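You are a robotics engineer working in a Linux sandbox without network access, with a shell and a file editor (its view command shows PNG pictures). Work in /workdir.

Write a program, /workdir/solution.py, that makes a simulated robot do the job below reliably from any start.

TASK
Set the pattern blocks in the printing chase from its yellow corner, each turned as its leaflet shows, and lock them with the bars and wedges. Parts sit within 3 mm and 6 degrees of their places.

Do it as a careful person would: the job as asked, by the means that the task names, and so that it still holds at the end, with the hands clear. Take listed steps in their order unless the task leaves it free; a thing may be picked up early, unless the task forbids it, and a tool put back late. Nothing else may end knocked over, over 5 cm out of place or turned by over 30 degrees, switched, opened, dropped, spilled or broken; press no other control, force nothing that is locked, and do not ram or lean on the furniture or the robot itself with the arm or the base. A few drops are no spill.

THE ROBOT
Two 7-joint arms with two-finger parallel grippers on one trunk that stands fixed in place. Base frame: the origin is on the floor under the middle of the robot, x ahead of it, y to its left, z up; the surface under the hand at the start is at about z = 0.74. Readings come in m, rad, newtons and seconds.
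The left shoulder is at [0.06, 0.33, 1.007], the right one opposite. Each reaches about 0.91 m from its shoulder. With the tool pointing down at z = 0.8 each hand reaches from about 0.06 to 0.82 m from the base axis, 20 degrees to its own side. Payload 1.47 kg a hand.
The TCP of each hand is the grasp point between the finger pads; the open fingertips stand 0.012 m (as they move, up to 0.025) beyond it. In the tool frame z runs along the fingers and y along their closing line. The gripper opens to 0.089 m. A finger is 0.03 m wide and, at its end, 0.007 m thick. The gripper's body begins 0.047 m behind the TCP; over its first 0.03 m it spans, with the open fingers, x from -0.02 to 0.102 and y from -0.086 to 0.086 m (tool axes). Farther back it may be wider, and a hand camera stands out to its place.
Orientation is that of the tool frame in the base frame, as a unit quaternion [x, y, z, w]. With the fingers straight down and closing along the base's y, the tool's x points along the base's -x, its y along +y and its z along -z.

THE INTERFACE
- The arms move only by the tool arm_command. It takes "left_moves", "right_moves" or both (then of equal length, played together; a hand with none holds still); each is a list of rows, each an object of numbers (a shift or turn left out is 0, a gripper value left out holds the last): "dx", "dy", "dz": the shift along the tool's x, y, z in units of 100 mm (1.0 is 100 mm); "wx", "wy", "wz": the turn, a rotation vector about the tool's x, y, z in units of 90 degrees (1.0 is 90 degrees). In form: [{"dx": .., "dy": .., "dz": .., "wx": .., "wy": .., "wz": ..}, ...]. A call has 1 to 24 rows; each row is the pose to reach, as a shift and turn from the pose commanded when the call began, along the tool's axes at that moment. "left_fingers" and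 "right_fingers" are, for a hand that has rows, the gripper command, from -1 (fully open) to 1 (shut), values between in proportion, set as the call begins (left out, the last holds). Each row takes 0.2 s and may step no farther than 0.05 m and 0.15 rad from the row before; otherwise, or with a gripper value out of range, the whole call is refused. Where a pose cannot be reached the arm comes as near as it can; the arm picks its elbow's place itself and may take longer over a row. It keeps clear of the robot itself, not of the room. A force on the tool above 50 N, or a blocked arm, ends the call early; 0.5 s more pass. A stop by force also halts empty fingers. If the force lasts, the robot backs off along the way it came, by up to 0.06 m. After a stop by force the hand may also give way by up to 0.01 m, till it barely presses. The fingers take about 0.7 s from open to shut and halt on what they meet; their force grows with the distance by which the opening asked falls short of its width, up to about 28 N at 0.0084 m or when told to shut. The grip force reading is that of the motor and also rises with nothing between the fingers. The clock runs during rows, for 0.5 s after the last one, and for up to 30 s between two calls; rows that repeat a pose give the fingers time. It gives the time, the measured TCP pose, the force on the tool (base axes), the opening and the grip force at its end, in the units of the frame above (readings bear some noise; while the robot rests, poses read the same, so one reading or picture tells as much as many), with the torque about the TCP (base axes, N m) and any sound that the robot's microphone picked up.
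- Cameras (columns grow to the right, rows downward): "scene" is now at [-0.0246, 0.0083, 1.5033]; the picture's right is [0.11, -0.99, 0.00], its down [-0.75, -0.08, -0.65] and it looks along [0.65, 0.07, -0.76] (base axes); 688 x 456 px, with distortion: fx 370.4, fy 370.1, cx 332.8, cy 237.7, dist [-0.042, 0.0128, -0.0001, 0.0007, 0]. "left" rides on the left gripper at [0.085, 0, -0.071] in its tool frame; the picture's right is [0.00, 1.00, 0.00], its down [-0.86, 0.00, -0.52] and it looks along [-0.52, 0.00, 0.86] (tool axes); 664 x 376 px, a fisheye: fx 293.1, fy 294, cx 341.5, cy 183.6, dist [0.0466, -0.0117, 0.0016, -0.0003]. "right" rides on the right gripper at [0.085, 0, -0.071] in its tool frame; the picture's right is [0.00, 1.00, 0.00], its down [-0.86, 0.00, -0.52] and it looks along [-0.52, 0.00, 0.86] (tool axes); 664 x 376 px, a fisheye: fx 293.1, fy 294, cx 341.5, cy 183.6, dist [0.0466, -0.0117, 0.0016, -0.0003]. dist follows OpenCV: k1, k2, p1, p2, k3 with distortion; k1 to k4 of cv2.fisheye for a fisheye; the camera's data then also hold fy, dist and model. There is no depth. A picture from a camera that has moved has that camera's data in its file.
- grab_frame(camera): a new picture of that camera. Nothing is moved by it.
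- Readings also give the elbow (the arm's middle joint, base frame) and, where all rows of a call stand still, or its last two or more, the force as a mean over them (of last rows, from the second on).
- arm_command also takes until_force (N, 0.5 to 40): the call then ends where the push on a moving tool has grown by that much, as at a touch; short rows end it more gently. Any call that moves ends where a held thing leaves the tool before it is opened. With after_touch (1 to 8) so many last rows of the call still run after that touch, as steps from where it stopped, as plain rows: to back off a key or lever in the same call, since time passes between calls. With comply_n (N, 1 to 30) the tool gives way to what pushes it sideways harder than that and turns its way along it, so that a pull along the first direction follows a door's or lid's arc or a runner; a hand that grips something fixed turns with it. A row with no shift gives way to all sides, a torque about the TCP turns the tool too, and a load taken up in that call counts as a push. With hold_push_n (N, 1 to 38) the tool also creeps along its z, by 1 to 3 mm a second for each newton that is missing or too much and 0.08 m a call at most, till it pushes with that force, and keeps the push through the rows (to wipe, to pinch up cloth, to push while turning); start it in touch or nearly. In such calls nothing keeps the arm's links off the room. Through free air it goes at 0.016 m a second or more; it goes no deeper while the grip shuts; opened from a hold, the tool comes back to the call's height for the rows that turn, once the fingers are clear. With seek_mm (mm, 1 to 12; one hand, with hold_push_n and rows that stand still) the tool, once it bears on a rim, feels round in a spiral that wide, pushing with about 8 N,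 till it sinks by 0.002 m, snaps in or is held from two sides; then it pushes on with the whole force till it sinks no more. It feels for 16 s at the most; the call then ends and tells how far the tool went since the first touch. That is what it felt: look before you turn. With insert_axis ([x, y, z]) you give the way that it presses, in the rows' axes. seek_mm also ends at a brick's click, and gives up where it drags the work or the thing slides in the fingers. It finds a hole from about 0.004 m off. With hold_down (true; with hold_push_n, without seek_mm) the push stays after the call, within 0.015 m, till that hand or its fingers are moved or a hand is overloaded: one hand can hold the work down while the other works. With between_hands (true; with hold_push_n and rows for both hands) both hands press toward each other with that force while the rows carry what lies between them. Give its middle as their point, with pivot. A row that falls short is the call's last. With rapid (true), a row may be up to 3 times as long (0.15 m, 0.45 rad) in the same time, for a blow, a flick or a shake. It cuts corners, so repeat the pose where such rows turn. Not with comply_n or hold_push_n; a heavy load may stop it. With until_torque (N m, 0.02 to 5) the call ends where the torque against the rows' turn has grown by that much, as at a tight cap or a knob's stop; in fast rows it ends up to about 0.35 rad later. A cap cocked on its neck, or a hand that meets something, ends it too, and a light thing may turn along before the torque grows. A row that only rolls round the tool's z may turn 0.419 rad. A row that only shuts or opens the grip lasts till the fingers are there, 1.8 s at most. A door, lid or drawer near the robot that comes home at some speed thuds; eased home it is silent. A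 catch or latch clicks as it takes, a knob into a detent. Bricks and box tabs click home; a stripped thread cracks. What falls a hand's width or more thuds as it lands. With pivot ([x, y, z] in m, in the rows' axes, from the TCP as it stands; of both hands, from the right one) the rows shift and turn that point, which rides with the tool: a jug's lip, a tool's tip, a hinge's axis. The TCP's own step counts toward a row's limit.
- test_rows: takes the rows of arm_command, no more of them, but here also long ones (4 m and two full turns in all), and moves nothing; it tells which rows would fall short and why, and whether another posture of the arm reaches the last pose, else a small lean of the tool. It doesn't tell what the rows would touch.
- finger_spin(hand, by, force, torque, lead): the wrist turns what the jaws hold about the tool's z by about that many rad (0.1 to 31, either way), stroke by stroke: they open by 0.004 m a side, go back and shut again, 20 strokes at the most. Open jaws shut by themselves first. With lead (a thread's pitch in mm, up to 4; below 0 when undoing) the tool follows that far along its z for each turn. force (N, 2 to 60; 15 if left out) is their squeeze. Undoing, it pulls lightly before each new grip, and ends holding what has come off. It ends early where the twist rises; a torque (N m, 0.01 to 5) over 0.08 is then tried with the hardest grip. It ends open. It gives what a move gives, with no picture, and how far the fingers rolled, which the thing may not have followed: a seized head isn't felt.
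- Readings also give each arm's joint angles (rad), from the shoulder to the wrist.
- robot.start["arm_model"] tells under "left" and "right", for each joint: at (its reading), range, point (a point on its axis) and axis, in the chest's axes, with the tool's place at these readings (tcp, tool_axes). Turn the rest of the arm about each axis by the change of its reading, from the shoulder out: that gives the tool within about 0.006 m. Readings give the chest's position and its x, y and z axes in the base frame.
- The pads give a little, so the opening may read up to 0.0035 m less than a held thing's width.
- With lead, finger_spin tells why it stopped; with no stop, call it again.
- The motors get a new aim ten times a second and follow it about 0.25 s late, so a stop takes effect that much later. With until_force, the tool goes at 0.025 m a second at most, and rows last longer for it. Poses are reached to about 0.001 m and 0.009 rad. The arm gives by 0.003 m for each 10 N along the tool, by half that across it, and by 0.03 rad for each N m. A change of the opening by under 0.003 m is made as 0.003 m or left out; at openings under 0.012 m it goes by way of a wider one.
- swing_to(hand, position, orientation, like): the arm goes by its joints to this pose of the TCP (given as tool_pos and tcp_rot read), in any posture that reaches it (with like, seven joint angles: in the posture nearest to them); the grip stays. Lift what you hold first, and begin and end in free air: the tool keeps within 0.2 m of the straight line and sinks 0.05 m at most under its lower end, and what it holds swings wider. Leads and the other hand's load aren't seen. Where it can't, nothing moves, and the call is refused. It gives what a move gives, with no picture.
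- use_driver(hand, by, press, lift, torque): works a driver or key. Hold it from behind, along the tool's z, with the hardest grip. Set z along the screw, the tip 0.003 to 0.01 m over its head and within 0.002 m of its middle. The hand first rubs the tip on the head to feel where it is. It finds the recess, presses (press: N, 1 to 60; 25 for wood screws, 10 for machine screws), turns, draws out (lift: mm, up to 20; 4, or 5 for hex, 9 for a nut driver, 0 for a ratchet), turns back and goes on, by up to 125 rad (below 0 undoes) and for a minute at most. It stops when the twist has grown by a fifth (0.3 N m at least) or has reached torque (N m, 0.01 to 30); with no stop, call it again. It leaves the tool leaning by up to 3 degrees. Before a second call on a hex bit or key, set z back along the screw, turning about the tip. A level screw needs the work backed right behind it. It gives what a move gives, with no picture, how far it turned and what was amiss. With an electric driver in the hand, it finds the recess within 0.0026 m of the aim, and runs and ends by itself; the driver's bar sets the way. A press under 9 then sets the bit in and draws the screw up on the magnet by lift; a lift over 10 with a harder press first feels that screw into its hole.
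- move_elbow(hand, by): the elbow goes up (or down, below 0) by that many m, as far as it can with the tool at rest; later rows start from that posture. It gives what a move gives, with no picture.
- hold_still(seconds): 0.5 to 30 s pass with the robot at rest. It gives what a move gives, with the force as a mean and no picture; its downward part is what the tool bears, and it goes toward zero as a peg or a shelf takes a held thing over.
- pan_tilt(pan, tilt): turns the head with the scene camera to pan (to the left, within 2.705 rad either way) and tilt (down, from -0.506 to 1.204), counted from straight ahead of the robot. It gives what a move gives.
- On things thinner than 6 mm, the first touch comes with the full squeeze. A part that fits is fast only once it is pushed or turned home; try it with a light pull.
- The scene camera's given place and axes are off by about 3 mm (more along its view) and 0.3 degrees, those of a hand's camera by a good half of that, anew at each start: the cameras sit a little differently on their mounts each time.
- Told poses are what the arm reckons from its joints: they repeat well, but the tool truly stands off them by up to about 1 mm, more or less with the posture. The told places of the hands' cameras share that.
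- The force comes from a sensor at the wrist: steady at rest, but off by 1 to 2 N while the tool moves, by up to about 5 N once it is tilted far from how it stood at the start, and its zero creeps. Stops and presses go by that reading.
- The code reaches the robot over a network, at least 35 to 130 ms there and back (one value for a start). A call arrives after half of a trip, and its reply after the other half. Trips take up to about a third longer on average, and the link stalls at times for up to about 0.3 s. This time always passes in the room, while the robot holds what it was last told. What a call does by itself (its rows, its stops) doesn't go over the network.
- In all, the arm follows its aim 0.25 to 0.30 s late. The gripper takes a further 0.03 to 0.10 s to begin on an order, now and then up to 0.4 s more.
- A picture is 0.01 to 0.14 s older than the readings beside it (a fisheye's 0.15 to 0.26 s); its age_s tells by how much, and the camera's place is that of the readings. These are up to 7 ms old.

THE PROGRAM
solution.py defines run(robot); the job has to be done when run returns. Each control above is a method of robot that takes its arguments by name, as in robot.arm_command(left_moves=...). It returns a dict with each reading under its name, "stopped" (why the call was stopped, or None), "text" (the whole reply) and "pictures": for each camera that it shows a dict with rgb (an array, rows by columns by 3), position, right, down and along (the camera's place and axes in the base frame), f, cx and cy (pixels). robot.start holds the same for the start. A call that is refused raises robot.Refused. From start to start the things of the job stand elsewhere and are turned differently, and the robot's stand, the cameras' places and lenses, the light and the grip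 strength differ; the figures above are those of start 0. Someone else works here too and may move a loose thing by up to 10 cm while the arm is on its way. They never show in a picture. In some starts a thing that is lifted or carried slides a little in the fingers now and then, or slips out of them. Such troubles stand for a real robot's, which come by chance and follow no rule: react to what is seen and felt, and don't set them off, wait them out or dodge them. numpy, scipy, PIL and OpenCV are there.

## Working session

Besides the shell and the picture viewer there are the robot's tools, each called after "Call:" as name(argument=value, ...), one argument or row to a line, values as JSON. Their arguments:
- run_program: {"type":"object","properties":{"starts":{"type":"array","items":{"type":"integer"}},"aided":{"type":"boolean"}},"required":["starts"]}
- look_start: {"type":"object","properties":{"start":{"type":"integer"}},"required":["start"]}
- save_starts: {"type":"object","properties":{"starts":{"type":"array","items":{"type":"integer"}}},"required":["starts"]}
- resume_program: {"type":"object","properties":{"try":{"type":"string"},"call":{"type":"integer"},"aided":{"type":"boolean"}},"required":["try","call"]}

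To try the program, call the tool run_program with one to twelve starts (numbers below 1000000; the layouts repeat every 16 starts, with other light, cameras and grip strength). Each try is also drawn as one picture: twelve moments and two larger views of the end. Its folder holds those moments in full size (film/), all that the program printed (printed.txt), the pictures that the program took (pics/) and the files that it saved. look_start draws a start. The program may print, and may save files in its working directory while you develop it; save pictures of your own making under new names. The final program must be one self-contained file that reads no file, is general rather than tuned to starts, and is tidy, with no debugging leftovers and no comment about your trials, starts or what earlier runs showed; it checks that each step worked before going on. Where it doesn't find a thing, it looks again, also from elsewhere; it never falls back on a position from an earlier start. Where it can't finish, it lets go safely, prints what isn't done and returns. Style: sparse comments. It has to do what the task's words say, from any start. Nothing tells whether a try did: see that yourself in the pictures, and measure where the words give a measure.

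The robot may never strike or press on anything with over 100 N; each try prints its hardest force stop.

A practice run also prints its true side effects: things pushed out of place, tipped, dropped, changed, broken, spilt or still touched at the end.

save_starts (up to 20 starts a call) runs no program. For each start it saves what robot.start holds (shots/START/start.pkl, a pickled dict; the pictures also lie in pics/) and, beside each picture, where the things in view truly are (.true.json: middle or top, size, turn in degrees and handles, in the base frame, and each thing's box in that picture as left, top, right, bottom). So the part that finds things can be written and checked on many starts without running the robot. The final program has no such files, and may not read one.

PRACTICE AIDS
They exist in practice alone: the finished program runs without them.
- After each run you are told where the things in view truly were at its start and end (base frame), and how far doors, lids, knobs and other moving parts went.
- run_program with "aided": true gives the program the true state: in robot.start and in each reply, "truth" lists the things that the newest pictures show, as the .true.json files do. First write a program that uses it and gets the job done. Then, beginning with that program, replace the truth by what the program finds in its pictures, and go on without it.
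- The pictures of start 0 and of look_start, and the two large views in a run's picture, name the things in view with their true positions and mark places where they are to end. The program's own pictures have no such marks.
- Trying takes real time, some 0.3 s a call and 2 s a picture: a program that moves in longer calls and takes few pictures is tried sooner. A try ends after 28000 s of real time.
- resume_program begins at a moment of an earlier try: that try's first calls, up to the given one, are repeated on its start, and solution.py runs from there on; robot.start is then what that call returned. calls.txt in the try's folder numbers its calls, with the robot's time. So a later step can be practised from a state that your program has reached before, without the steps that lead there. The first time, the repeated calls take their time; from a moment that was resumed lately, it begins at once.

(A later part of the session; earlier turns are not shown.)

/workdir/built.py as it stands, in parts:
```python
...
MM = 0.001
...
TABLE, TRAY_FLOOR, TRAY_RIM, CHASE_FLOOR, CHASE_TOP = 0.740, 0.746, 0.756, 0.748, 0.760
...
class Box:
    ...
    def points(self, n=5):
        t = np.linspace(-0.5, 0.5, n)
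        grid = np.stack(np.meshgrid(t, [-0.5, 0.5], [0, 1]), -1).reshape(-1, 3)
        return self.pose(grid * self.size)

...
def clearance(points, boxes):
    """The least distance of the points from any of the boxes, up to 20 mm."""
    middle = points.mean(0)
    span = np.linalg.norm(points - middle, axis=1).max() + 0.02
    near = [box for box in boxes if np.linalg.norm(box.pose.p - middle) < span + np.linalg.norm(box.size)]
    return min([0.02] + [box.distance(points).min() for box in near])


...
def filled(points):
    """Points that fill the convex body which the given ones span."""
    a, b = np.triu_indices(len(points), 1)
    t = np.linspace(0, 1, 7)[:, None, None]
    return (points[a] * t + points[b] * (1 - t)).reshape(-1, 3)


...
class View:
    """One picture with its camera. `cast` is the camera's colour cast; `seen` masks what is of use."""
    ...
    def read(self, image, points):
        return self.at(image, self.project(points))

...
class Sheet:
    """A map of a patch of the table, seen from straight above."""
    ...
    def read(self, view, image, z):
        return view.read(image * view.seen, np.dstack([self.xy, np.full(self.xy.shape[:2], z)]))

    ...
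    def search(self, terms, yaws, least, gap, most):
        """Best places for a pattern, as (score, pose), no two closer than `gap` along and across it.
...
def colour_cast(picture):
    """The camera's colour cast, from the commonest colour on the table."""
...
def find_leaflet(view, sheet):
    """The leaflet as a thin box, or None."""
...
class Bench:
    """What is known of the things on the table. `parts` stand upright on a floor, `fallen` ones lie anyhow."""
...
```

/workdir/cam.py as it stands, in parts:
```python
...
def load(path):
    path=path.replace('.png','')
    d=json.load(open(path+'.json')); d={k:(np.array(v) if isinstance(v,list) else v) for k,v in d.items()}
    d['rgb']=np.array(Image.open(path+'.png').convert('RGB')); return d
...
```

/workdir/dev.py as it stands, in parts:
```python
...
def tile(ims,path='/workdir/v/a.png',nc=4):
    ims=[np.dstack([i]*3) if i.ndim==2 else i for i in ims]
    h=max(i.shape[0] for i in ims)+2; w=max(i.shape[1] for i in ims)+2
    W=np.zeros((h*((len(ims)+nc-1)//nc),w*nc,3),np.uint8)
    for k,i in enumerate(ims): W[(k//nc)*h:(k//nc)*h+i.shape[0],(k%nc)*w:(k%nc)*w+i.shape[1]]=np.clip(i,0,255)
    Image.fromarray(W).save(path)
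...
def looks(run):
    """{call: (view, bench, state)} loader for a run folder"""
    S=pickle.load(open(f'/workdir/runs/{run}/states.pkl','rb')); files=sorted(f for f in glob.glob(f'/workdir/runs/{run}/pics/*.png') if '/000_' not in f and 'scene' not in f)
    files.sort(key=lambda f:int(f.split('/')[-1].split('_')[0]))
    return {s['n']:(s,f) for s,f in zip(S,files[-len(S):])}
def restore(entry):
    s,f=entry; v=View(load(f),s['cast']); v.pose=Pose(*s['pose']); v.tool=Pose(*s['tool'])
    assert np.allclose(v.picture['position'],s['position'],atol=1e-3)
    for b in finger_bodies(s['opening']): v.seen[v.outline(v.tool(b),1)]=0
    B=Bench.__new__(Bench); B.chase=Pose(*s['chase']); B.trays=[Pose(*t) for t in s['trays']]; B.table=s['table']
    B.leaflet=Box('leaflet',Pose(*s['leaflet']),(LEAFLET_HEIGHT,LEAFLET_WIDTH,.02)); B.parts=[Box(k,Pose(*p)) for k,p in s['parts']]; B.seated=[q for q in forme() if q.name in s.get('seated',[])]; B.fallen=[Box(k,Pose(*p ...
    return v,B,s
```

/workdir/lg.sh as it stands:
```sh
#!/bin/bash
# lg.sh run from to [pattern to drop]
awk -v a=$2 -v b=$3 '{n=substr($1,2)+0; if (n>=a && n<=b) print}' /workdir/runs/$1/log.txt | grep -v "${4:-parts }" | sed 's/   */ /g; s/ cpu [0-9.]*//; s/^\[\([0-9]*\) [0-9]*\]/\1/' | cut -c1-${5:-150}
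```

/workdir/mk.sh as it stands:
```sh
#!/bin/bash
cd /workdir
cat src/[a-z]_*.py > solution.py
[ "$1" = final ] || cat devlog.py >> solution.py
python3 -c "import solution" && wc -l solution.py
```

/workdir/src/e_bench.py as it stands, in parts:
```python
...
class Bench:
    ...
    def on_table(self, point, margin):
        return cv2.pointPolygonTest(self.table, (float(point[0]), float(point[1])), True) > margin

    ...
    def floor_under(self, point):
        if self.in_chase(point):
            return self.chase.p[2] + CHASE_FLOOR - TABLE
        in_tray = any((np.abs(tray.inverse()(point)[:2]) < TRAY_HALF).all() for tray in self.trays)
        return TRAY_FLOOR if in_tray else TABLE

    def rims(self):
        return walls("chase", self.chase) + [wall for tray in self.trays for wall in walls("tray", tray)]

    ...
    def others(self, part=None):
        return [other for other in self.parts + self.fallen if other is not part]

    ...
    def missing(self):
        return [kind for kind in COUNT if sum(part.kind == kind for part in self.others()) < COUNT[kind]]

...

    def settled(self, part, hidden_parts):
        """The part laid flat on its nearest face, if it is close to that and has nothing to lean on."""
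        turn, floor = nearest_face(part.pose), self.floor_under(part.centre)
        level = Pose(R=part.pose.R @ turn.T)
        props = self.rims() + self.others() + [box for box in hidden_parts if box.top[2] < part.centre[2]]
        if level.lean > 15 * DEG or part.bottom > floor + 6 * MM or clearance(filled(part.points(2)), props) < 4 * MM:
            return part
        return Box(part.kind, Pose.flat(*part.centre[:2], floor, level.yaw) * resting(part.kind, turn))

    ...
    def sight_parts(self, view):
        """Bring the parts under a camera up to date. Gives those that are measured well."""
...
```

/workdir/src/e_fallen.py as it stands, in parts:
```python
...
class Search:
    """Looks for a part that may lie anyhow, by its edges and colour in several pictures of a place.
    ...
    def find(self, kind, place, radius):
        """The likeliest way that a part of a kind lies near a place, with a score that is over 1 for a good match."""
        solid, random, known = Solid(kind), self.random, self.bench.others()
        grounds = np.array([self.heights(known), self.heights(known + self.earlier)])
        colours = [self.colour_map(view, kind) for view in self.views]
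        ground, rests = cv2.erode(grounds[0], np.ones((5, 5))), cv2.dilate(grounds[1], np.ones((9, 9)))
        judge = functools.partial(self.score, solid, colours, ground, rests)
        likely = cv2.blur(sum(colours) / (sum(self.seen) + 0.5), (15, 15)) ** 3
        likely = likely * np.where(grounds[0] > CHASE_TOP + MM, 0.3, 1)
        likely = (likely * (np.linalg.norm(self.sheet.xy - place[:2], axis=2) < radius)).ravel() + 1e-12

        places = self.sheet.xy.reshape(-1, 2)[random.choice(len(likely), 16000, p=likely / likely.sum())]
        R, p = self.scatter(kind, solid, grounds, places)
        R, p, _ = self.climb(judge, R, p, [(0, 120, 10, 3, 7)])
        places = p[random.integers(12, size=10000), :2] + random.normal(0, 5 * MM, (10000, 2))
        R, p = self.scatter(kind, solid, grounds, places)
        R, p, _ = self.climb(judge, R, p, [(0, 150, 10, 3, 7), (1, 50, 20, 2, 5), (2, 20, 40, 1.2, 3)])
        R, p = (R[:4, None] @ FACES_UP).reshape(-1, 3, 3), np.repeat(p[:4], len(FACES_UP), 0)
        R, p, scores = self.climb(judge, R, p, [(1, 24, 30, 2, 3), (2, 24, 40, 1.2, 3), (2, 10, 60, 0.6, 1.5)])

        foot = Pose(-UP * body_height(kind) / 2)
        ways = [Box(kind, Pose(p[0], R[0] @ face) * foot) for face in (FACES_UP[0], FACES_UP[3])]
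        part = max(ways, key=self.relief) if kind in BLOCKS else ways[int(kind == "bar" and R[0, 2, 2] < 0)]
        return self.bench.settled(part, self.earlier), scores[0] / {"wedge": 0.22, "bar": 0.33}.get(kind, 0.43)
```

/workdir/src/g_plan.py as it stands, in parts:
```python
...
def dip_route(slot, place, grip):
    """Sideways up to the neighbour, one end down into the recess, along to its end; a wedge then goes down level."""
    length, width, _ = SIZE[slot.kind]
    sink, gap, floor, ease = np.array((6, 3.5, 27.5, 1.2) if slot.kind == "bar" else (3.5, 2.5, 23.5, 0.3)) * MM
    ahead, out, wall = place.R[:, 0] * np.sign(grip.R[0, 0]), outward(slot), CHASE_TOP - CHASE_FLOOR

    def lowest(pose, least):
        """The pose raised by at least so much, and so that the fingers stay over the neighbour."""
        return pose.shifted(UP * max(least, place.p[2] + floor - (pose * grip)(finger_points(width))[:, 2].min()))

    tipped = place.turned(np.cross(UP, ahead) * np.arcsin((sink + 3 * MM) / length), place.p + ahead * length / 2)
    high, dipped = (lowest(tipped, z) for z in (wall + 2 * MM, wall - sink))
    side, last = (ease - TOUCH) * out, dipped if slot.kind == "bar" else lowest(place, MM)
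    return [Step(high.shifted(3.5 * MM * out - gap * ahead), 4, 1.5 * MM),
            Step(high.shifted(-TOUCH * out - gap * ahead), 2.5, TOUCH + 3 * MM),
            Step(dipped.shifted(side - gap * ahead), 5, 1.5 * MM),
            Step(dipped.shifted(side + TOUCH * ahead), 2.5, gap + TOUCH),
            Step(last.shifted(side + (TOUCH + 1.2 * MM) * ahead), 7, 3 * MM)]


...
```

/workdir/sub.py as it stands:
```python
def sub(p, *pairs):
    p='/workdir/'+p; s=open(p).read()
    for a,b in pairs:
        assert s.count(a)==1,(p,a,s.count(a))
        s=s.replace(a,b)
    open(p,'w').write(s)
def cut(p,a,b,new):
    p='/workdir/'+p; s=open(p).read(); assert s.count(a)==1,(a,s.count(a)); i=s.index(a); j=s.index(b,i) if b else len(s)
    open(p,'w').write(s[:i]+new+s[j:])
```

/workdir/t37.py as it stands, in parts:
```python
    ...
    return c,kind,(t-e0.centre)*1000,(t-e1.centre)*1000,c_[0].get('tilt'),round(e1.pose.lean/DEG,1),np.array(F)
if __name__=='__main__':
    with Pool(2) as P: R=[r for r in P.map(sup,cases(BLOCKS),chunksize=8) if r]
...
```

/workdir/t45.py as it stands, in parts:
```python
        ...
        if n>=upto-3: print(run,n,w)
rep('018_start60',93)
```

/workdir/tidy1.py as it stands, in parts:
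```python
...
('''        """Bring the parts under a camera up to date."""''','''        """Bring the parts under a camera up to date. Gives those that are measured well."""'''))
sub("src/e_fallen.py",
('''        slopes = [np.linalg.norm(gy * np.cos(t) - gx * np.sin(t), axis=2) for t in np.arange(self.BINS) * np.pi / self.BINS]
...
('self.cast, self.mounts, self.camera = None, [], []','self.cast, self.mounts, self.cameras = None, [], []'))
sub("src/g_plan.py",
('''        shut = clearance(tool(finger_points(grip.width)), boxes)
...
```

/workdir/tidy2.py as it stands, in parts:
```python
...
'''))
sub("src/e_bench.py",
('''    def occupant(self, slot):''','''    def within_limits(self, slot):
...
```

View /workdir/v/a.png

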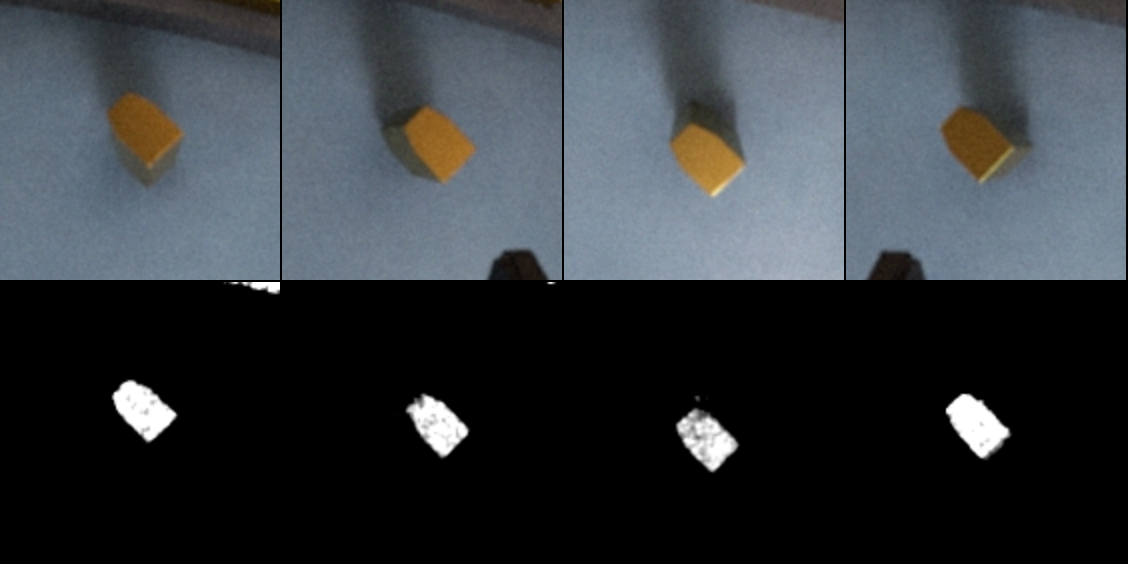

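```bash
cd /workdir && python3 - <<'EOF'
from sub import *
sub('src/e_fallen.py',
('''        return self.bench.settled(part, self.earlier), scores[0] / {"wedge": 0.22, "bar": 0.33}.get(kind, 0.43)
''','''        needed = {"wedge": 0.22, "bar": 0.33}.get(kind, 0.43) * (0.6 if self.bench.stands_alone(part) else 1)
        return self.bench.settled(part, self.earlier), scores[0] / needed
'''))
sub('src/e_bench.py',
('''    def settled(self, part, hidden_parts):''','''    def stands_alone(self, part):
        """Whether a part lies on the bare table, with nothing near that it could be mistaken for."""
        bare = self.on_table(part.centre, 0.02) and self.floor_under(part.centre) == TABLE
        return bare and clearance(filled(part.points(2)), self.rims() + self.others()) > 0.015

    def settled(self, part, hidden_parts):'''))
EOF
cat > t44.py <<'EOF'
from dev import *
def ex(run,n,place,kinds,drop=None):
    L=looks(run); ns=[k for k in sorted(L) if k<=n][-4:]
    R=[restore(L[k]) for k in ns]; views=[r[0] for r in R]; B=R[-1][1]; place=np.array(place)*MM
    earlier=list(B.parts); B.fallen=[]
    for v in views: B.sight_parts(v)
    print(run,n,'missing',B.missing())
    S=Search(views,place,B,earlier)
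    for k in kinds:
        f,s=S.find(k,place,.13); print('  ',k,round(s,2),(f.centre*1000).round(1),f.pose.R[:,2],B.stands_alone(f))
if __name__=='__main__':
    ex('019_start68',673,(450,0,760),['wedge','ring','bar'])
    ex('018_start60',779,(450,0,752),['wedge','ring','bar'])
    ex('018_start60',835,(450,0,752),['wedge','leaf','bar'])
    ex('019_start58',519,(450,0,752),['wedge','leaf','bar'])
EOF
OMP_NUM_THREADS=1 python3 t44.py; grep -h "search" runs/018_*/log.txt runs/019_*/log.txt | awk '{ if ($4<1.15) print $4,$5,$6,$8}' | sort -n | tail -60 | column -c 200
```

```text
019_start68 673 missing ['wedge']
   wedge 1.41 [449.    0.2 760. ] [-0.67 -0.74  0.  ] True
   ring 0.84 [572.9   3.7 790.1] [-0.16  0.15  0.98] False
   bar 0.17 [585.  -42.  803.4] [-0.24 -0.22  0.94] False
018_start60 779 missing ['wedge']
   wedge 1.03 [636.2  98.5 794.9] [-0.74 -0.32 -0.59] False
   ring 0.82 [566.   83.  787.2] [-0.14 -0.27  0.95] False
   bar 0.23 [554.9  98.4 801.7] [-0.05  0.19  0.98] False
018_start60 835 missing ['wedge']
   wedge 0.21 [564.5  73.7 793.6] [-0.8  -0.6  -0.04] False
   leaf 0.83 [566.4  81.9 789.2] [-0.09 -0.29  0.95] False
   bar 0.2 [547.4  88.  783.1] [-0.14  0.    0.99] False
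019_start58 519 missing []
   wedge 0.32 [604.1 129.8 789.4] [-0.62 -0.42  0.66] False
   leaf 0.93 [529.4 -95.3 769.8] [ 0.11 -0.21 -0.97] False
   bar 0.3 [566.5  73.8 773.2] [ 0.88 -0.07  0.47] Falsebash: column: command not found
```

```bash
cd /workdir && ./lg.sh 019_start69 836 884 | head -50; ./lg.sh 019_start69 700 800 | grep -E "forme|press|push|PLAN|!!" | cut -c1-250; grep forme runs/019_start69/log.txt | tail -4 | cut -c 150-400
```

```text
840 chase True (621.7,56.3,740.1)y-89.0 moved (0.1,-0.5,0.3) fit (0.86,0.28)
840 chase True (621.8,56.4,740.6)y-89.0 moved (0.1,0.1,0.5) fit (0.82,0.59)
840 chase True (622.1,56.7,740.3)y-89.0 moved (0.3,0.3,-0.3) fit (0.92,0.79)
840 chase True (621.7,55.7,740.2)y-89.1 moved (-0.4,-1.0,-0.1) fit (0.76,0.61)
840 search 1.92 wedge (449.9,-1.6,752.0) up (0.00,0.00,1.00)
840 examined: missing [] fallen []
840 EXAMINE (450.0,0.0,740.0)
848 search 2.10 wedge (451.8,-0.3,752.0) up (0.00,0.00,1.00)
848 examined: missing [] fallen []
848 PLAN second wedge left direct score 3.73 of 1 (450.6,-1.4,740.0)y135.4 head -45 tilt 10
851 same (0.1,-0.0,0.0) 0.5
853 feel l g4 short 0.0 err (0.0,0.4,0.0) F (0.0,0.6,1.1) op 26.4 
854 fingers 0 -> 17.2 F (-0.1,0.8,1.0)
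857 grip wedge shift (0.2,0.0,0.4) turn (-0.0,-0.3,-0.0) fit (0.74,0.74)
857 chase True (621.7,55.7,740.1)y-89.0 moved (0.0,0.1,-0.1) fit (0.83,0.64)
859 feel l g4 short 0.0 err (-0.0,-0.7,0.3) F (0.1,0.5,-0.8) op 17.2 
860 feel l g2.5 short 0.0 err (-0.5,-1.0,0.1) F (-0.8,0.1,-0.5) op 17.2 
861 feel l g5 short 0.0 err (-1.1,-1.1,-0.1) F (-2.7,0.3,0.4) op 17.2 
862 feel l g2.5 short 3.5 err (-1.0,3.3,0.1) F (-2.4,0.4,-1.0) op 17.2 STOP
863 feel l g7 short 0.0 err (-0.3,0.9,0.7) F (-4.1,1.8,1.9) op 16.8 
864 fingers 22 -> 22.4 F (0.1,0.3,0.9)
867 chase True (621.5,55.7,740.0)y-89.0 moved (-0.2,-0.0,-0.1) fit (0.86,0.68)
867 forme -1.1,0.3,-0 0.2,-0.3,-0 -1.2,0.3,0 -0.4,-0.3,-0 0.3,-0.2,0 -0.5,0.7,-0 -0.1,0.6,0 0.2,0.0,0 0.2,-0.1,0 -0.7,-0.1,-0 0.1,-0.1,0 0.1,0.1,-0 -0
869 feel l g4 short 3.4 err (0.3,-0.8,3.3) F (-0.6,0.4,1.4) op 0.0 STOP
870 feel l g30 short 25.0 err (1.1,0.6,25.0) F (-0.5,1.5,2.2) op 0.0 STOP
872 press height -0.7
874 chase True (621.5,55.8,739.8)y-89.0 moved (-0.0,0.1,-0.2) fit (0.82,0.66)
874 forme -1.1,0.3,-0 0.2,-0.3,-0 -1.2,0.3,0 -0.4,-0.3,-0 0.3,-0.2,0 -0.7,0.5,1 -0.1,0.7,0 0.1,-0.1,-0 0.2,-0.1,0 -0.7,-0.1,-0 0.1,-0.2,0 -0.2,0.2,-0 
876 chase True (622.1,56.0,740.2)y-89.1 moved (0.5,0.2,0.4) fit (0.95,0.75)
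878 chase True (622.1,56.0,740.7)y-89.0 moved (0.1,0.0,0.5) fit (0.90,0.73)
880 chase True (622.1,56.1,740.2)y-89.0 moved (0.0,0.2,-0.5) fit (0.95,0.76)
882 chase True (622.3,56.1,740.0)y-89.1 moved (0.2,-0.1,-0.2) fit (0.97,0.69)
882 forme -0.1,-0.1,0 -0.2,0.2,-0 -0.3,0.1,-1 -0.0,0.1,-0 0.3,-0.4,0 -0.3,0.3,-0 0.1,0.3,0 -0.2,-0.3,0 0.2,0.0,0 -0.4,-0.2,-0 0.1,-0.3,-0 0.1,-0.1,-0 
882 FAULTS []
883 posture left (-1.00,-0.62,0.67,2.54,0.68,0.86,-0.76)
884 unfold left (-0.71,-0.52,0.41,2.56,0.45,0.77,-0.59)
884 END real 2750
717 forme -0.0,0.2,0 0.2,0.0,-0 -0.1,-0.1,0 -0.2,-0.2,-0 -0.2,0.1,0 0.0,0.9,-0 -0.0,0.1,0 -0.5,-0.3,-0 0.6,0.4,0 -0.2,-0.1,0 0.2,-0.4,0 -0.5,0.4,0 0.2
720 press height -0.3
720 push 2.5 (1.0,0.0,0.0)
727 forme -0.0,0.2,0 0.3,0.1,-0 -0.1,-0.1,0 -0.2,-0.2,-0 1.0,-1.2,-0 0.1,0.8,-0 0.4,0.9,0 -0.5,-0.3,-0 0.6,0.4,-0 -0.3,-0.1,-0 0.3,-0.2,-0 -0.5,0.4,0 
727 PLAN first wedge right direct score 3.42 of 2 (782.4,-364.6,740.0)y30.7 head 31 tilt 10
748 forme -0.2,-0.1,0 1.7,-1.2,-0 -0.1,-0.0,0 -0.0,0.1,-0 0.3,-0.3,-0 -0.8,0.1,0 0.0,0.2,-0 -0.6,-0.2,-0 0.3,0.4,-0 -0.9,-0.1,-0 0.3,-0.2,-0 -0.5,0.6,
753 press height -0.6
755 forme -0.0,-0.1,0 1.4,-0.8,-0 -0.3,-0.6,0 -0.0,0.1,0 0.2,-0.1,-0 -0.7,0.1,0 0.1,0.3,-0 -0.5,-0.1,-0 0.3,0.4,-0 -0.8,-0.3,-0 0.3,-0.2,-0 -0.3,0.7,0
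755 PLAN second wedge left direct score 3.16 of 1 (751.5,389.0,746.0)y98.6 head -81 tilt 10
767 !! Trouble in put a part slipped out of the fingers
-0.3,0.7,0 -0.2,0.0,-0 0.3,0.4,-0 -0.6,0.3,-0 -0.2,0.0,-0 -0.5,0.3,0 0.0,0.5,-0 0.6,0.6,-0
,0.1,-0 -0.1,0.2,1 0.8,0.8,-0 -0.5,0.9,-0 -0.3,0.3,0 -0.5,0.3,0 0.9,0.7,-0 0.2,-0.2,-0 1.1,0.1,-0
.2,0.2,-0 0.1,0.2,-1 1.2,0.8,-0 -0.3,0.6,-0 -0.2,0.3,-0 -0.5,0.3,0 -1.7,0.8,-0 0.2,-0.2,-0 1.1,0.1,-0
1,-0.1,-0 0.0,0.0,0 -0.1,0.2,-0 -0.5,0.5,-0 -0.1,0.1,0 -0.6,0.5,-0 -0.1,0.6,-0 0.5,0.0,0 0.5,0.5,0
```

```bash
cd /workdir && python3 - <<'EOF'
from dev import *
L=looks('019_start69'); ns=[k for k in L if 810<=k<=870]; print(ns,[L[k][0]['held'] for k in ns])
ims=[restore(L[k])[0].raw for k in ns if L[k][0]['held']][:4]
tile(ims,nc=2)
EOF
```

```text
[813, 820, 834, 836, 838, 840, 842, 844, 846, 848, 851, 857, 867] ['wedge', 'wedge', None, None, None, None, None, None, None, None, None, 'wedge', None]
```

View /workdir/v/a.png

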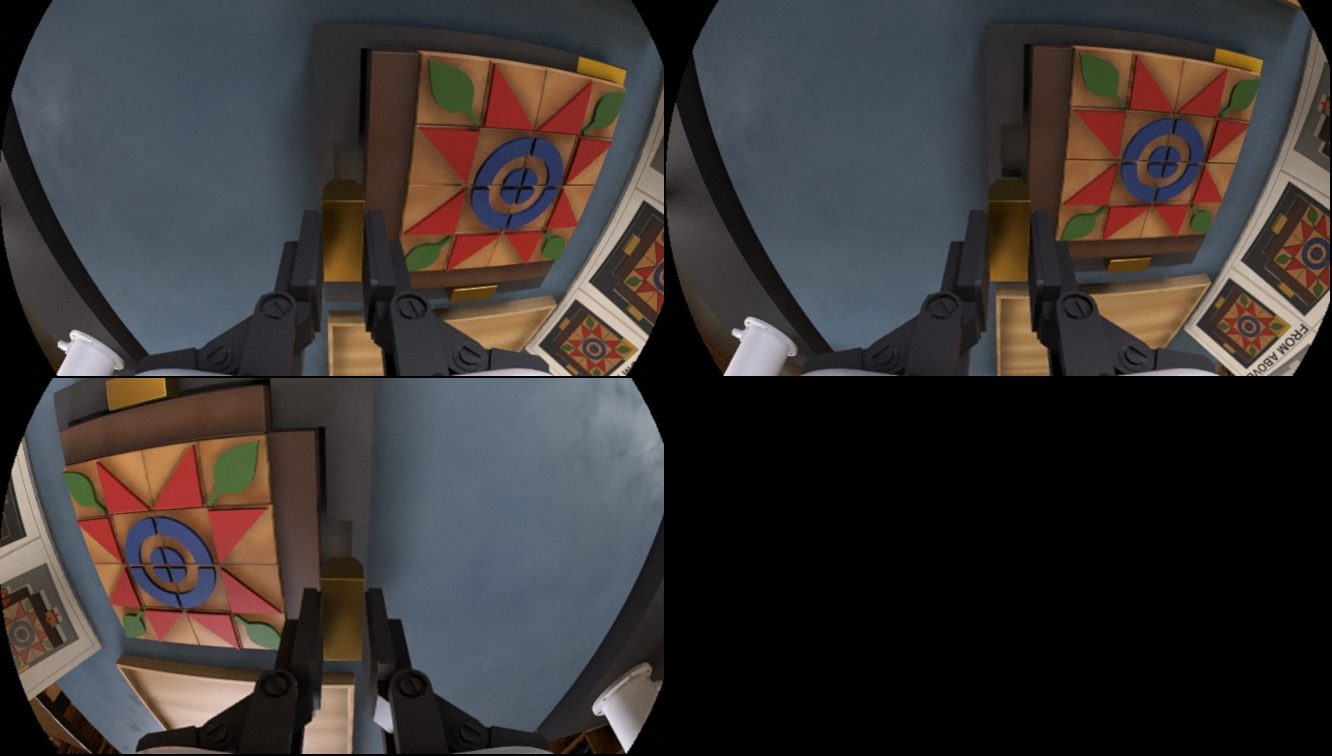

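```bash
cd /workdir && cat runs/01[6789]_*/log.txt | grep '!!' | sed 's/^[^!]*!! Trouble in //' | sort | uniq -c | sort -rn; grep -c "" runs/01[6789]_*/log.txt | wc -l; grep -B1 "met something on its way" runs/01[6789]_*/log.txt | grep feel | sed 's/runs.//; s/.log.txt-//; s/   */ /g' | cut -c1-130
```

```text
    159 put a part slipped out of the fingers
     19 move the left hand was stopped on its way
     17 move the right hand was stopped on its way
     15 take a wedge does not lie as it did
      8 take a point does not lie as it did
      5 lay the wedge met something on its way
      5 grasp the fingers missed a point
      4 take a leaf does not lie as it did
      3 move the left hand could not reach
      3 grasp the fingers missed a wedge
      2 grasp the fingers missed a leaf
      2 grasp the fingers met something beside a leaf
      1 take a ring does not lie as it did
      1 take a bar does not lie as it did
      1 step the fingers have no room for a grip
      1 put the wedge does not go into its place
      1 push no hand can get at the part
      1 move the right hand could not reach
      1 lay the wedge in the fingers cannot be made out
      1 lay the leaf met something on its way
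      1 grasp the fingers missed a ring
      1 feel the left hand could not reach
44
016_start35[503 874] feel r g7 short 5.3 err (-0.5,2.5,4.6) F (-1.3,0.3,-0.8) op 16.7 STOP
016_start36[476 870] feel r g2.5 short 6.4 err (0.2,6.4,0.6) F (0.7,-0.4,-1.8) op 17.2 STOP
018_start54[489 899] feel l g5 short 11.6 err (0.5,-0.3,11.6) F (0.0,0.7,0.5) op 35.9 STOP
019_start63[740 1355] feel l g2.5 short 6.2 err (-0.1,6.2,-0.2) F (-1.2,-0.8,-1.7) op 16.8 STOP
019_start69[817 1493] feel l g5 short 4.8 err (-1.0,-0.7,4.7) F (-0.1,0.4,-1.0) op 16.8 STOP
019_start69[824 1503] feel l g5 short 5.3 err (-0.2,-0.2,5.3) F (-1.5,0.2,0.4) op 16.8 STOP
```

```bash
cd /workdir && python3 - <<'EOF'
import glob,re,numpy as np
res={'wedge':[],'bar':[]}
for f in sorted(glob.glob('runs/01[6789]_*/log.txt')):
    L=open(f).read().split('\n')
    for i,l in enumerate(L):
        m=re.search(r'grip (wedge|bar) shift',l)
        if m:
            fe=[x for x in L[i+1:i+8] if ' feel ' in x][:5]
            g=[re.search(r'g([\d.]+) short ([\d.]+)',x).groups() for x in fe]
            if len(g)>=4 and [a for a,_ in g[:4]]==['4','2.5','5','2.5']: res[m[1]].append([float(b) for _,b in g[:4]])
for k,v in res.items():
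    v=np.array(v); print(k,len(v)); print(' side',np.sort(v[:,1])); print(' along',np.sort(v[:,3]))
EOF
```

```text
wedge 85
 side [0.  0.  0.  0.  0.  0.  0.  0.  0.  0.  0.  0.  0.  0.  0.  0.  0.  0.
 0.  0.  0.  0.  0.  0.  0.  0.  0.  0.  0.  0.  0.  0.  0.  0.  0.  0.
 0.7 0.8 0.9 1.  1.  1.  1.1 1.1 1.2 1.2 1.2 1.2 1.3 1.3 1.3 1.4 1.4 1.4
 1.4 1.4 1.5 1.5 1.5 1.6 1.6 1.6 1.6 1.8 1.8 1.8 1.8 1.8 1.8 1.9 1.9 1.9
 1.9 2.  2.  2.  2.1 2.1 2.1 2.1 2.3 2.4 2.4 2.5 3.3]
 along [0.  0.  1.1 1.3 1.3 1.7 1.9 1.9 2.  2.1 2.4 2.6 2.6 2.6 2.6 2.7 2.7 2.7
 2.8 2.8 2.9 2.9 2.9 2.9 2.9 2.9 3.  3.  3.1 3.1 3.1 3.1 3.1 3.1 3.1 3.2
 3.2 3.3 3.3 3.3 3.3 3.3 3.3 3.3 3.4 3.4 3.5 3.5 3.5 3.5 3.5 3.6 3.6 3.6
 3.6 3.7 3.7 3.7 3.7 3.8 3.8 3.8 3.9 3.9 3.9 3.9 3.9 4.  4.  4.  4.  4.
 4.1 4.1 4.1 4.1 4.2 4.3 4.3 4.5 4.7 4.7 4.8 5.3 6.2]
bar 88
 side [1.8 1.8 1.8 1.9 2.  2.  2.  2.  2.  2.  2.  2.1 2.1 2.1 2.2 2.2 2.2 2.2
 2.3 2.3 2.3 2.3 2.3 2.3 2.3 2.3 2.4 2.4 2.4 2.4 2.4 2.4 2.4 2.4 2.4 2.4
 2.4 2.5 2.5 2.5 2.5 2.5 2.5 2.5 2.5 2.5 2.5 2.6 2.6 2.6 2.6 2.6 2.6 2.6
 2.6 2.7 2.7 2.7 2.8 2.8 2.8 2.9 2.9 2.9 2.9 2.9 3.  3.  3.  3.1 3.1 3.1
 3.1 3.1 3.1 3.1 3.1 3.2 3.2 3.2 3.2 3.3 3.3 3.3 3.4 3.5 3.7 3.7]
 along [0.  0.  0.  0.9 1.1 1.5 1.5 1.6 1.6 1.6 1.7 1.7 1.8 1.8 1.9 2.  2.1 2.1
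 2.2 2.2 2.2 2.2 2.2 2.2 2.2 2.2 2.2 2.3 2.3 2.3 2.3 2.4 2.4 2.4 2.4 2.5
 2.5 2.5 2.5 2.5 2.6 2.6 2.6 2.6 2.7 2.7 2.7 2.7 2.8 2.8 2.9 2.9 2.9 2.9
 2.9 2.9 3.  3.  3.  3.1 3.1 3.1 3.1 3.1 3.2 3.2 3.2 3.2 3.2 3.2 3.3 3.3
 3.3 3.3 3.3 3.4 3.4 3.4 3.5 3.5 3.6 3.7 3.9 3.9 4.1 4.1 4.2 4.2]
```

```bash
cd /workdir && python3 - <<'EOF'
from sub import *
sub('src/g_plan.py',
('''    sink, gap, floor, ease = np.array((6, 3.5, 27.5, 1.2) if slot.kind == "bar" else (3.5, 2.5, 23.5, 0.3)) * MM
''','''    gap = 3.5 * MM
    sink, floor, ease = np.array((6, 27.5, 1.2) if slot.kind == "bar" else (3.5, 23.5, 0.3)) * MM
'''))
EOF
cat ends.py; ls runs/019_start70 runs/019_start70/film | head -40; python3 - <<'EOF'
from dev import *
ims=[]
for i in range(16):
    v=View(load(f'/workdir/shots/{i}/pics/000_scene.png')); v=View(v.picture,colour_cast(v.picture))
    sheet=Sheet((0.2,-0.75),(1.1,0.75),4*MM); Lf=find_leaflet(v,sheet)
    a,b=np.meshgrid(np.linspace(.155,-.155,150),np.linspace(.215,-.215,208),indexing='ij')
    ims.append(cv2.resize(v.read(v.raw,Lf.pose(np.stack([a,b,a*0+.02],-1))),None,fx=1.6,fy=1.6))
tile(ims)
EOF
```

```text
import sys, glob, json, os, numpy as np, cv2
from PIL import Image
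import solution as S
runs = sys.argv[1:]
tiles=[]
for r in runs:
    fs = sorted(f for f in glob.glob(f"runs/{r}/pics/*.png") if "scene" not in f)
    f = fs[-1]
    im = np.array(Image.open(f).convert("RGB"))
    t = cv2.resize(im[:, 140:540], None, fx=.75, fy=.75, interpolation=cv2.INTER_AREA)
    cv2.putText(t, r[4:], (4, 16), 0, 0.55, (255,255,0), 2)
    tiles.append(t)
while len(tiles) % 4: tiles.append(tiles[0]*0)
Image.fromarray(np.vstack([np.hstack(tiles[i:i+4]) for i in range(0,len(tiles),4)])).save("v/a.png")
runs/019_start70:
calls.txt
film
film.png
log.txt
pics
printed.txt
solution.py
states.pkl

runs/019_start70/film:
00_0s.png
01_55s.png
02_90s.png
03_146s.png
04_208s.png
05_323s.png
06_452s.png
07_657s.png
08_774s.png
09_953s.png
10_1122s.png
11_1305s.png
```

View /workdir/v/a.png

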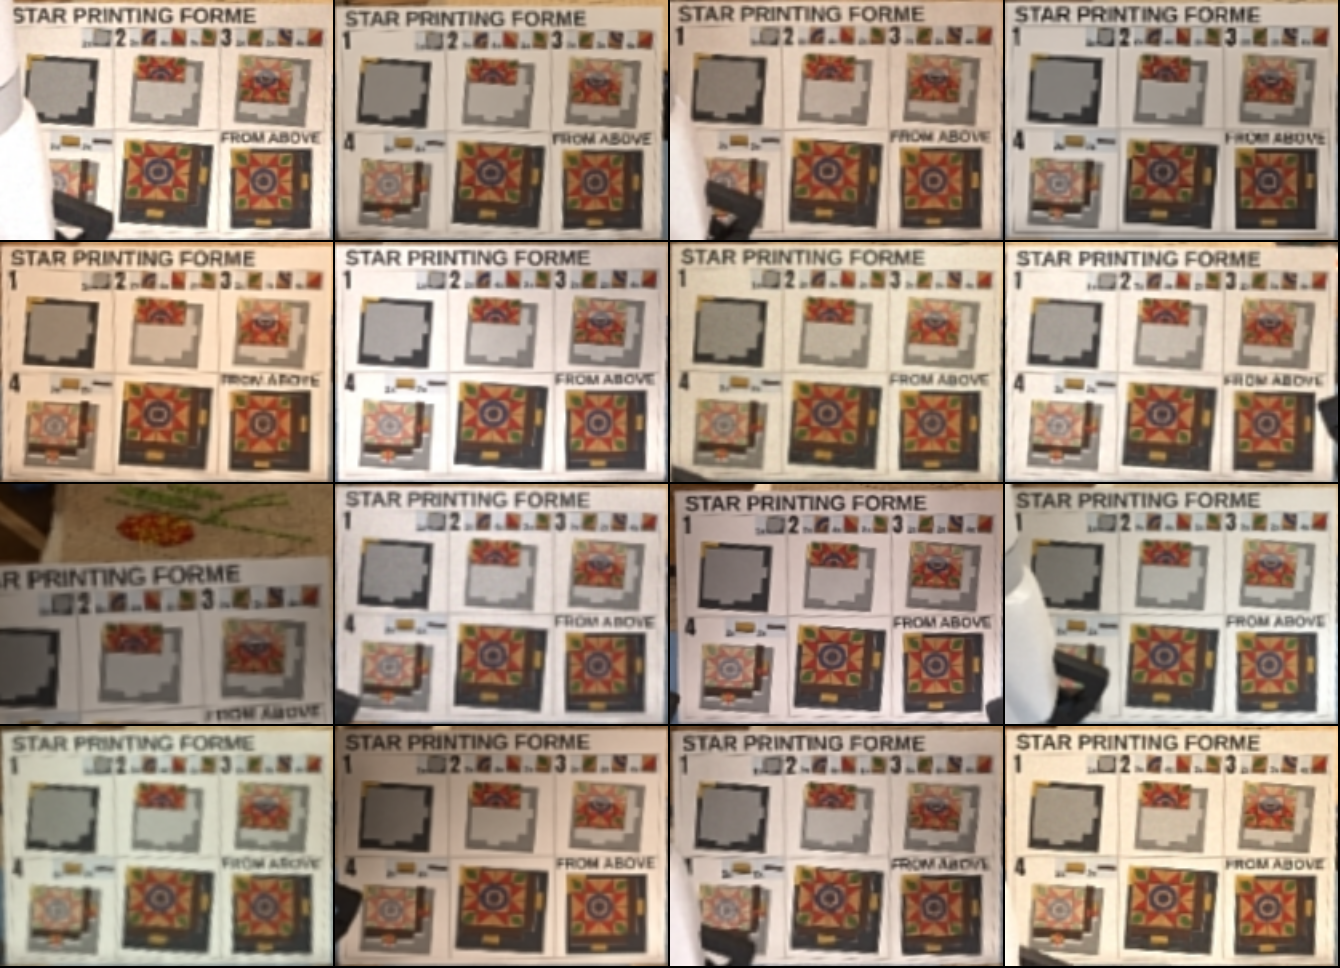

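```bash
cd /workdir && cat > t47.py <<'EOF'
from dev import *
import collections
sheet=Sheet((0.2,-0.75),(1.1,0.75),4*MM); R=collections.defaultdict(list)
fs=[(int(r.split('start')[1]),f,r[5:8]) for r in sorted(glob.glob('runs/01[3-9]_*')) for f in sorted(glob.glob(r+'/pics/*scene.png'))[:2]]
fs+=[(int(f.split('/')[1]),f,'sh') for f in glob.glob('shots/*/pics/000_scene.png')]
for i,f,r in fs:
    p=load(f); v=View(p,colour_cast(p)); Lf=find_leaflet(v,sheet)
    R[i%16].append((f,None if Lf is None else Lf.pose([-.155,0,.02])))
for k in sorted(R):
    P=np.array([p for f,p in R[k] if p is not None]); m=np.median(P,0)
    print(k,len(R[k]),(m*1000).round(),[(f,None if p is None else ((p-m)*1000).round()) for f,p in R[k] if p is None or np.linalg.norm(p-m)>.02])
EOF
OMP_NUM_THREADS=1 python3 t47.py
```

```text
0 9 [804.  -6. 740.] [('runs/015_start16/pics/000_scene.png', None), ('runs/016_start32/pics/000_scene.png', array([  6., 157.,   0.]))]
1 9 [805.  62. 740.] []
2 9 [817.  74. 740.] []
3 9 [860.  10. 740.] []
4 9 [808. -38. 740.] [('runs/019_start68/pics/000_scene.png', array([ -14., -243.,    0.]))]
5 9 [806.   2. 740.] [('runs/018_start53/pics/000_scene.png', array([-4., 21.,  0.]))]
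6 9 [855.  13. 740.] [('runs/015_start22/pics/000_scene.png', None)]
7 7 [ 807. -159.  740.] []
8 7 [819.  43. 740.] [('shots/8/pics/000_scene.png', array([222., -23.,   0.]))]
9 9 [810.  54. 740.] [('runs/017_start41/pics/000_scene.png', array([  -9., -225.,    0.]))]
10 9 [814.  41. 740.] []
11 9 [806.  56. 740.] []
12 9 [848. 137. 740.] []
13 9 [805.  66. 740.] []
14 9 [809.  40. 740.] [('runs/017_start46/pics/000_scene.png', array([195., -28.,   0.])), ('runs/019_start62/pics/000_scene.png', array([207., -20.,   0.]))]
15 9 [862. -36. 740.] []
```

View /workdir/shots/8/pics/000_scene.png

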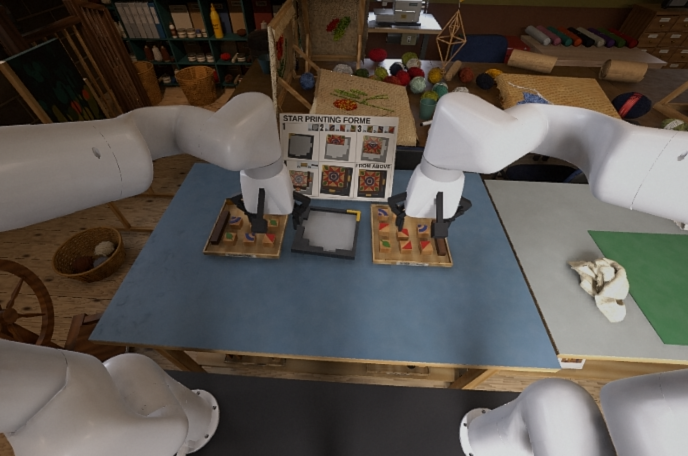

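```bash
cd /workdir && cat > t48.py <<'EOF'
from dev import *
import built
sheet=Sheet((0.2,-0.75),(1.1,0.75),4*MM)
orig=Sheet.search; rec=[]
def search(s,terms,yaws,least,gap,most):
    if most==1:
        f=orig(s,terms,yaws,-1,0.06,2); rec.append([round(float(x[0]),2) for x in f])
    return orig(s,terms,yaws,least,gap,most)
Sheet.search=search
out=[]
for r in sorted(glob.glob('runs/01[5-9]_*')):
    f=sorted(glob.glob(r+'/pics/*scene.png'))[1]
    p=load(f); rec.clear(); B=Bench(View(p,colour_cast(p))); out.append([*rec[0],*rec[1],len(B.trays)])
out=np.array(out); print(len(out))
for name,c in (('leaflet',0),('chase',2)):
    print(name,'best',np.sort(out[:,c])[:6],'margin',np.sort(out[:,c]-out[:,c+1])[:6])
print(out[:,4].min())
EOF
OMP_NUM_THREADS=1 python3 t48.py
```

```text
55
leaflet best [0.84 0.87 0.92 0.92 0.98 0.98] margin [0.23 0.25 0.26 0.27 0.27 0.27]
chase best [0.89 0.9  0.92 0.95 0.95 0.96] margin [0.48 0.51 0.52 0.52 0.53 0.53]
2.0
```

```bash
cd /workdir && rm -rf src_bak6 && cp -r src src_bak6 && ./mk.sh final && awk 'length>120' solution.py | wc -l && grep -n -i -E "open\(|pickle|truth|_log|debug|start [0-9]|trial" solution.py; python3 -m pyflakes solution.py 2>&1 | head; md5sum solution.py
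```

```text
2014 solution.py
0
python3.13: No module named pyflakes
9bbfdcec47f10378323280bea2b76d8e  solution.py
```

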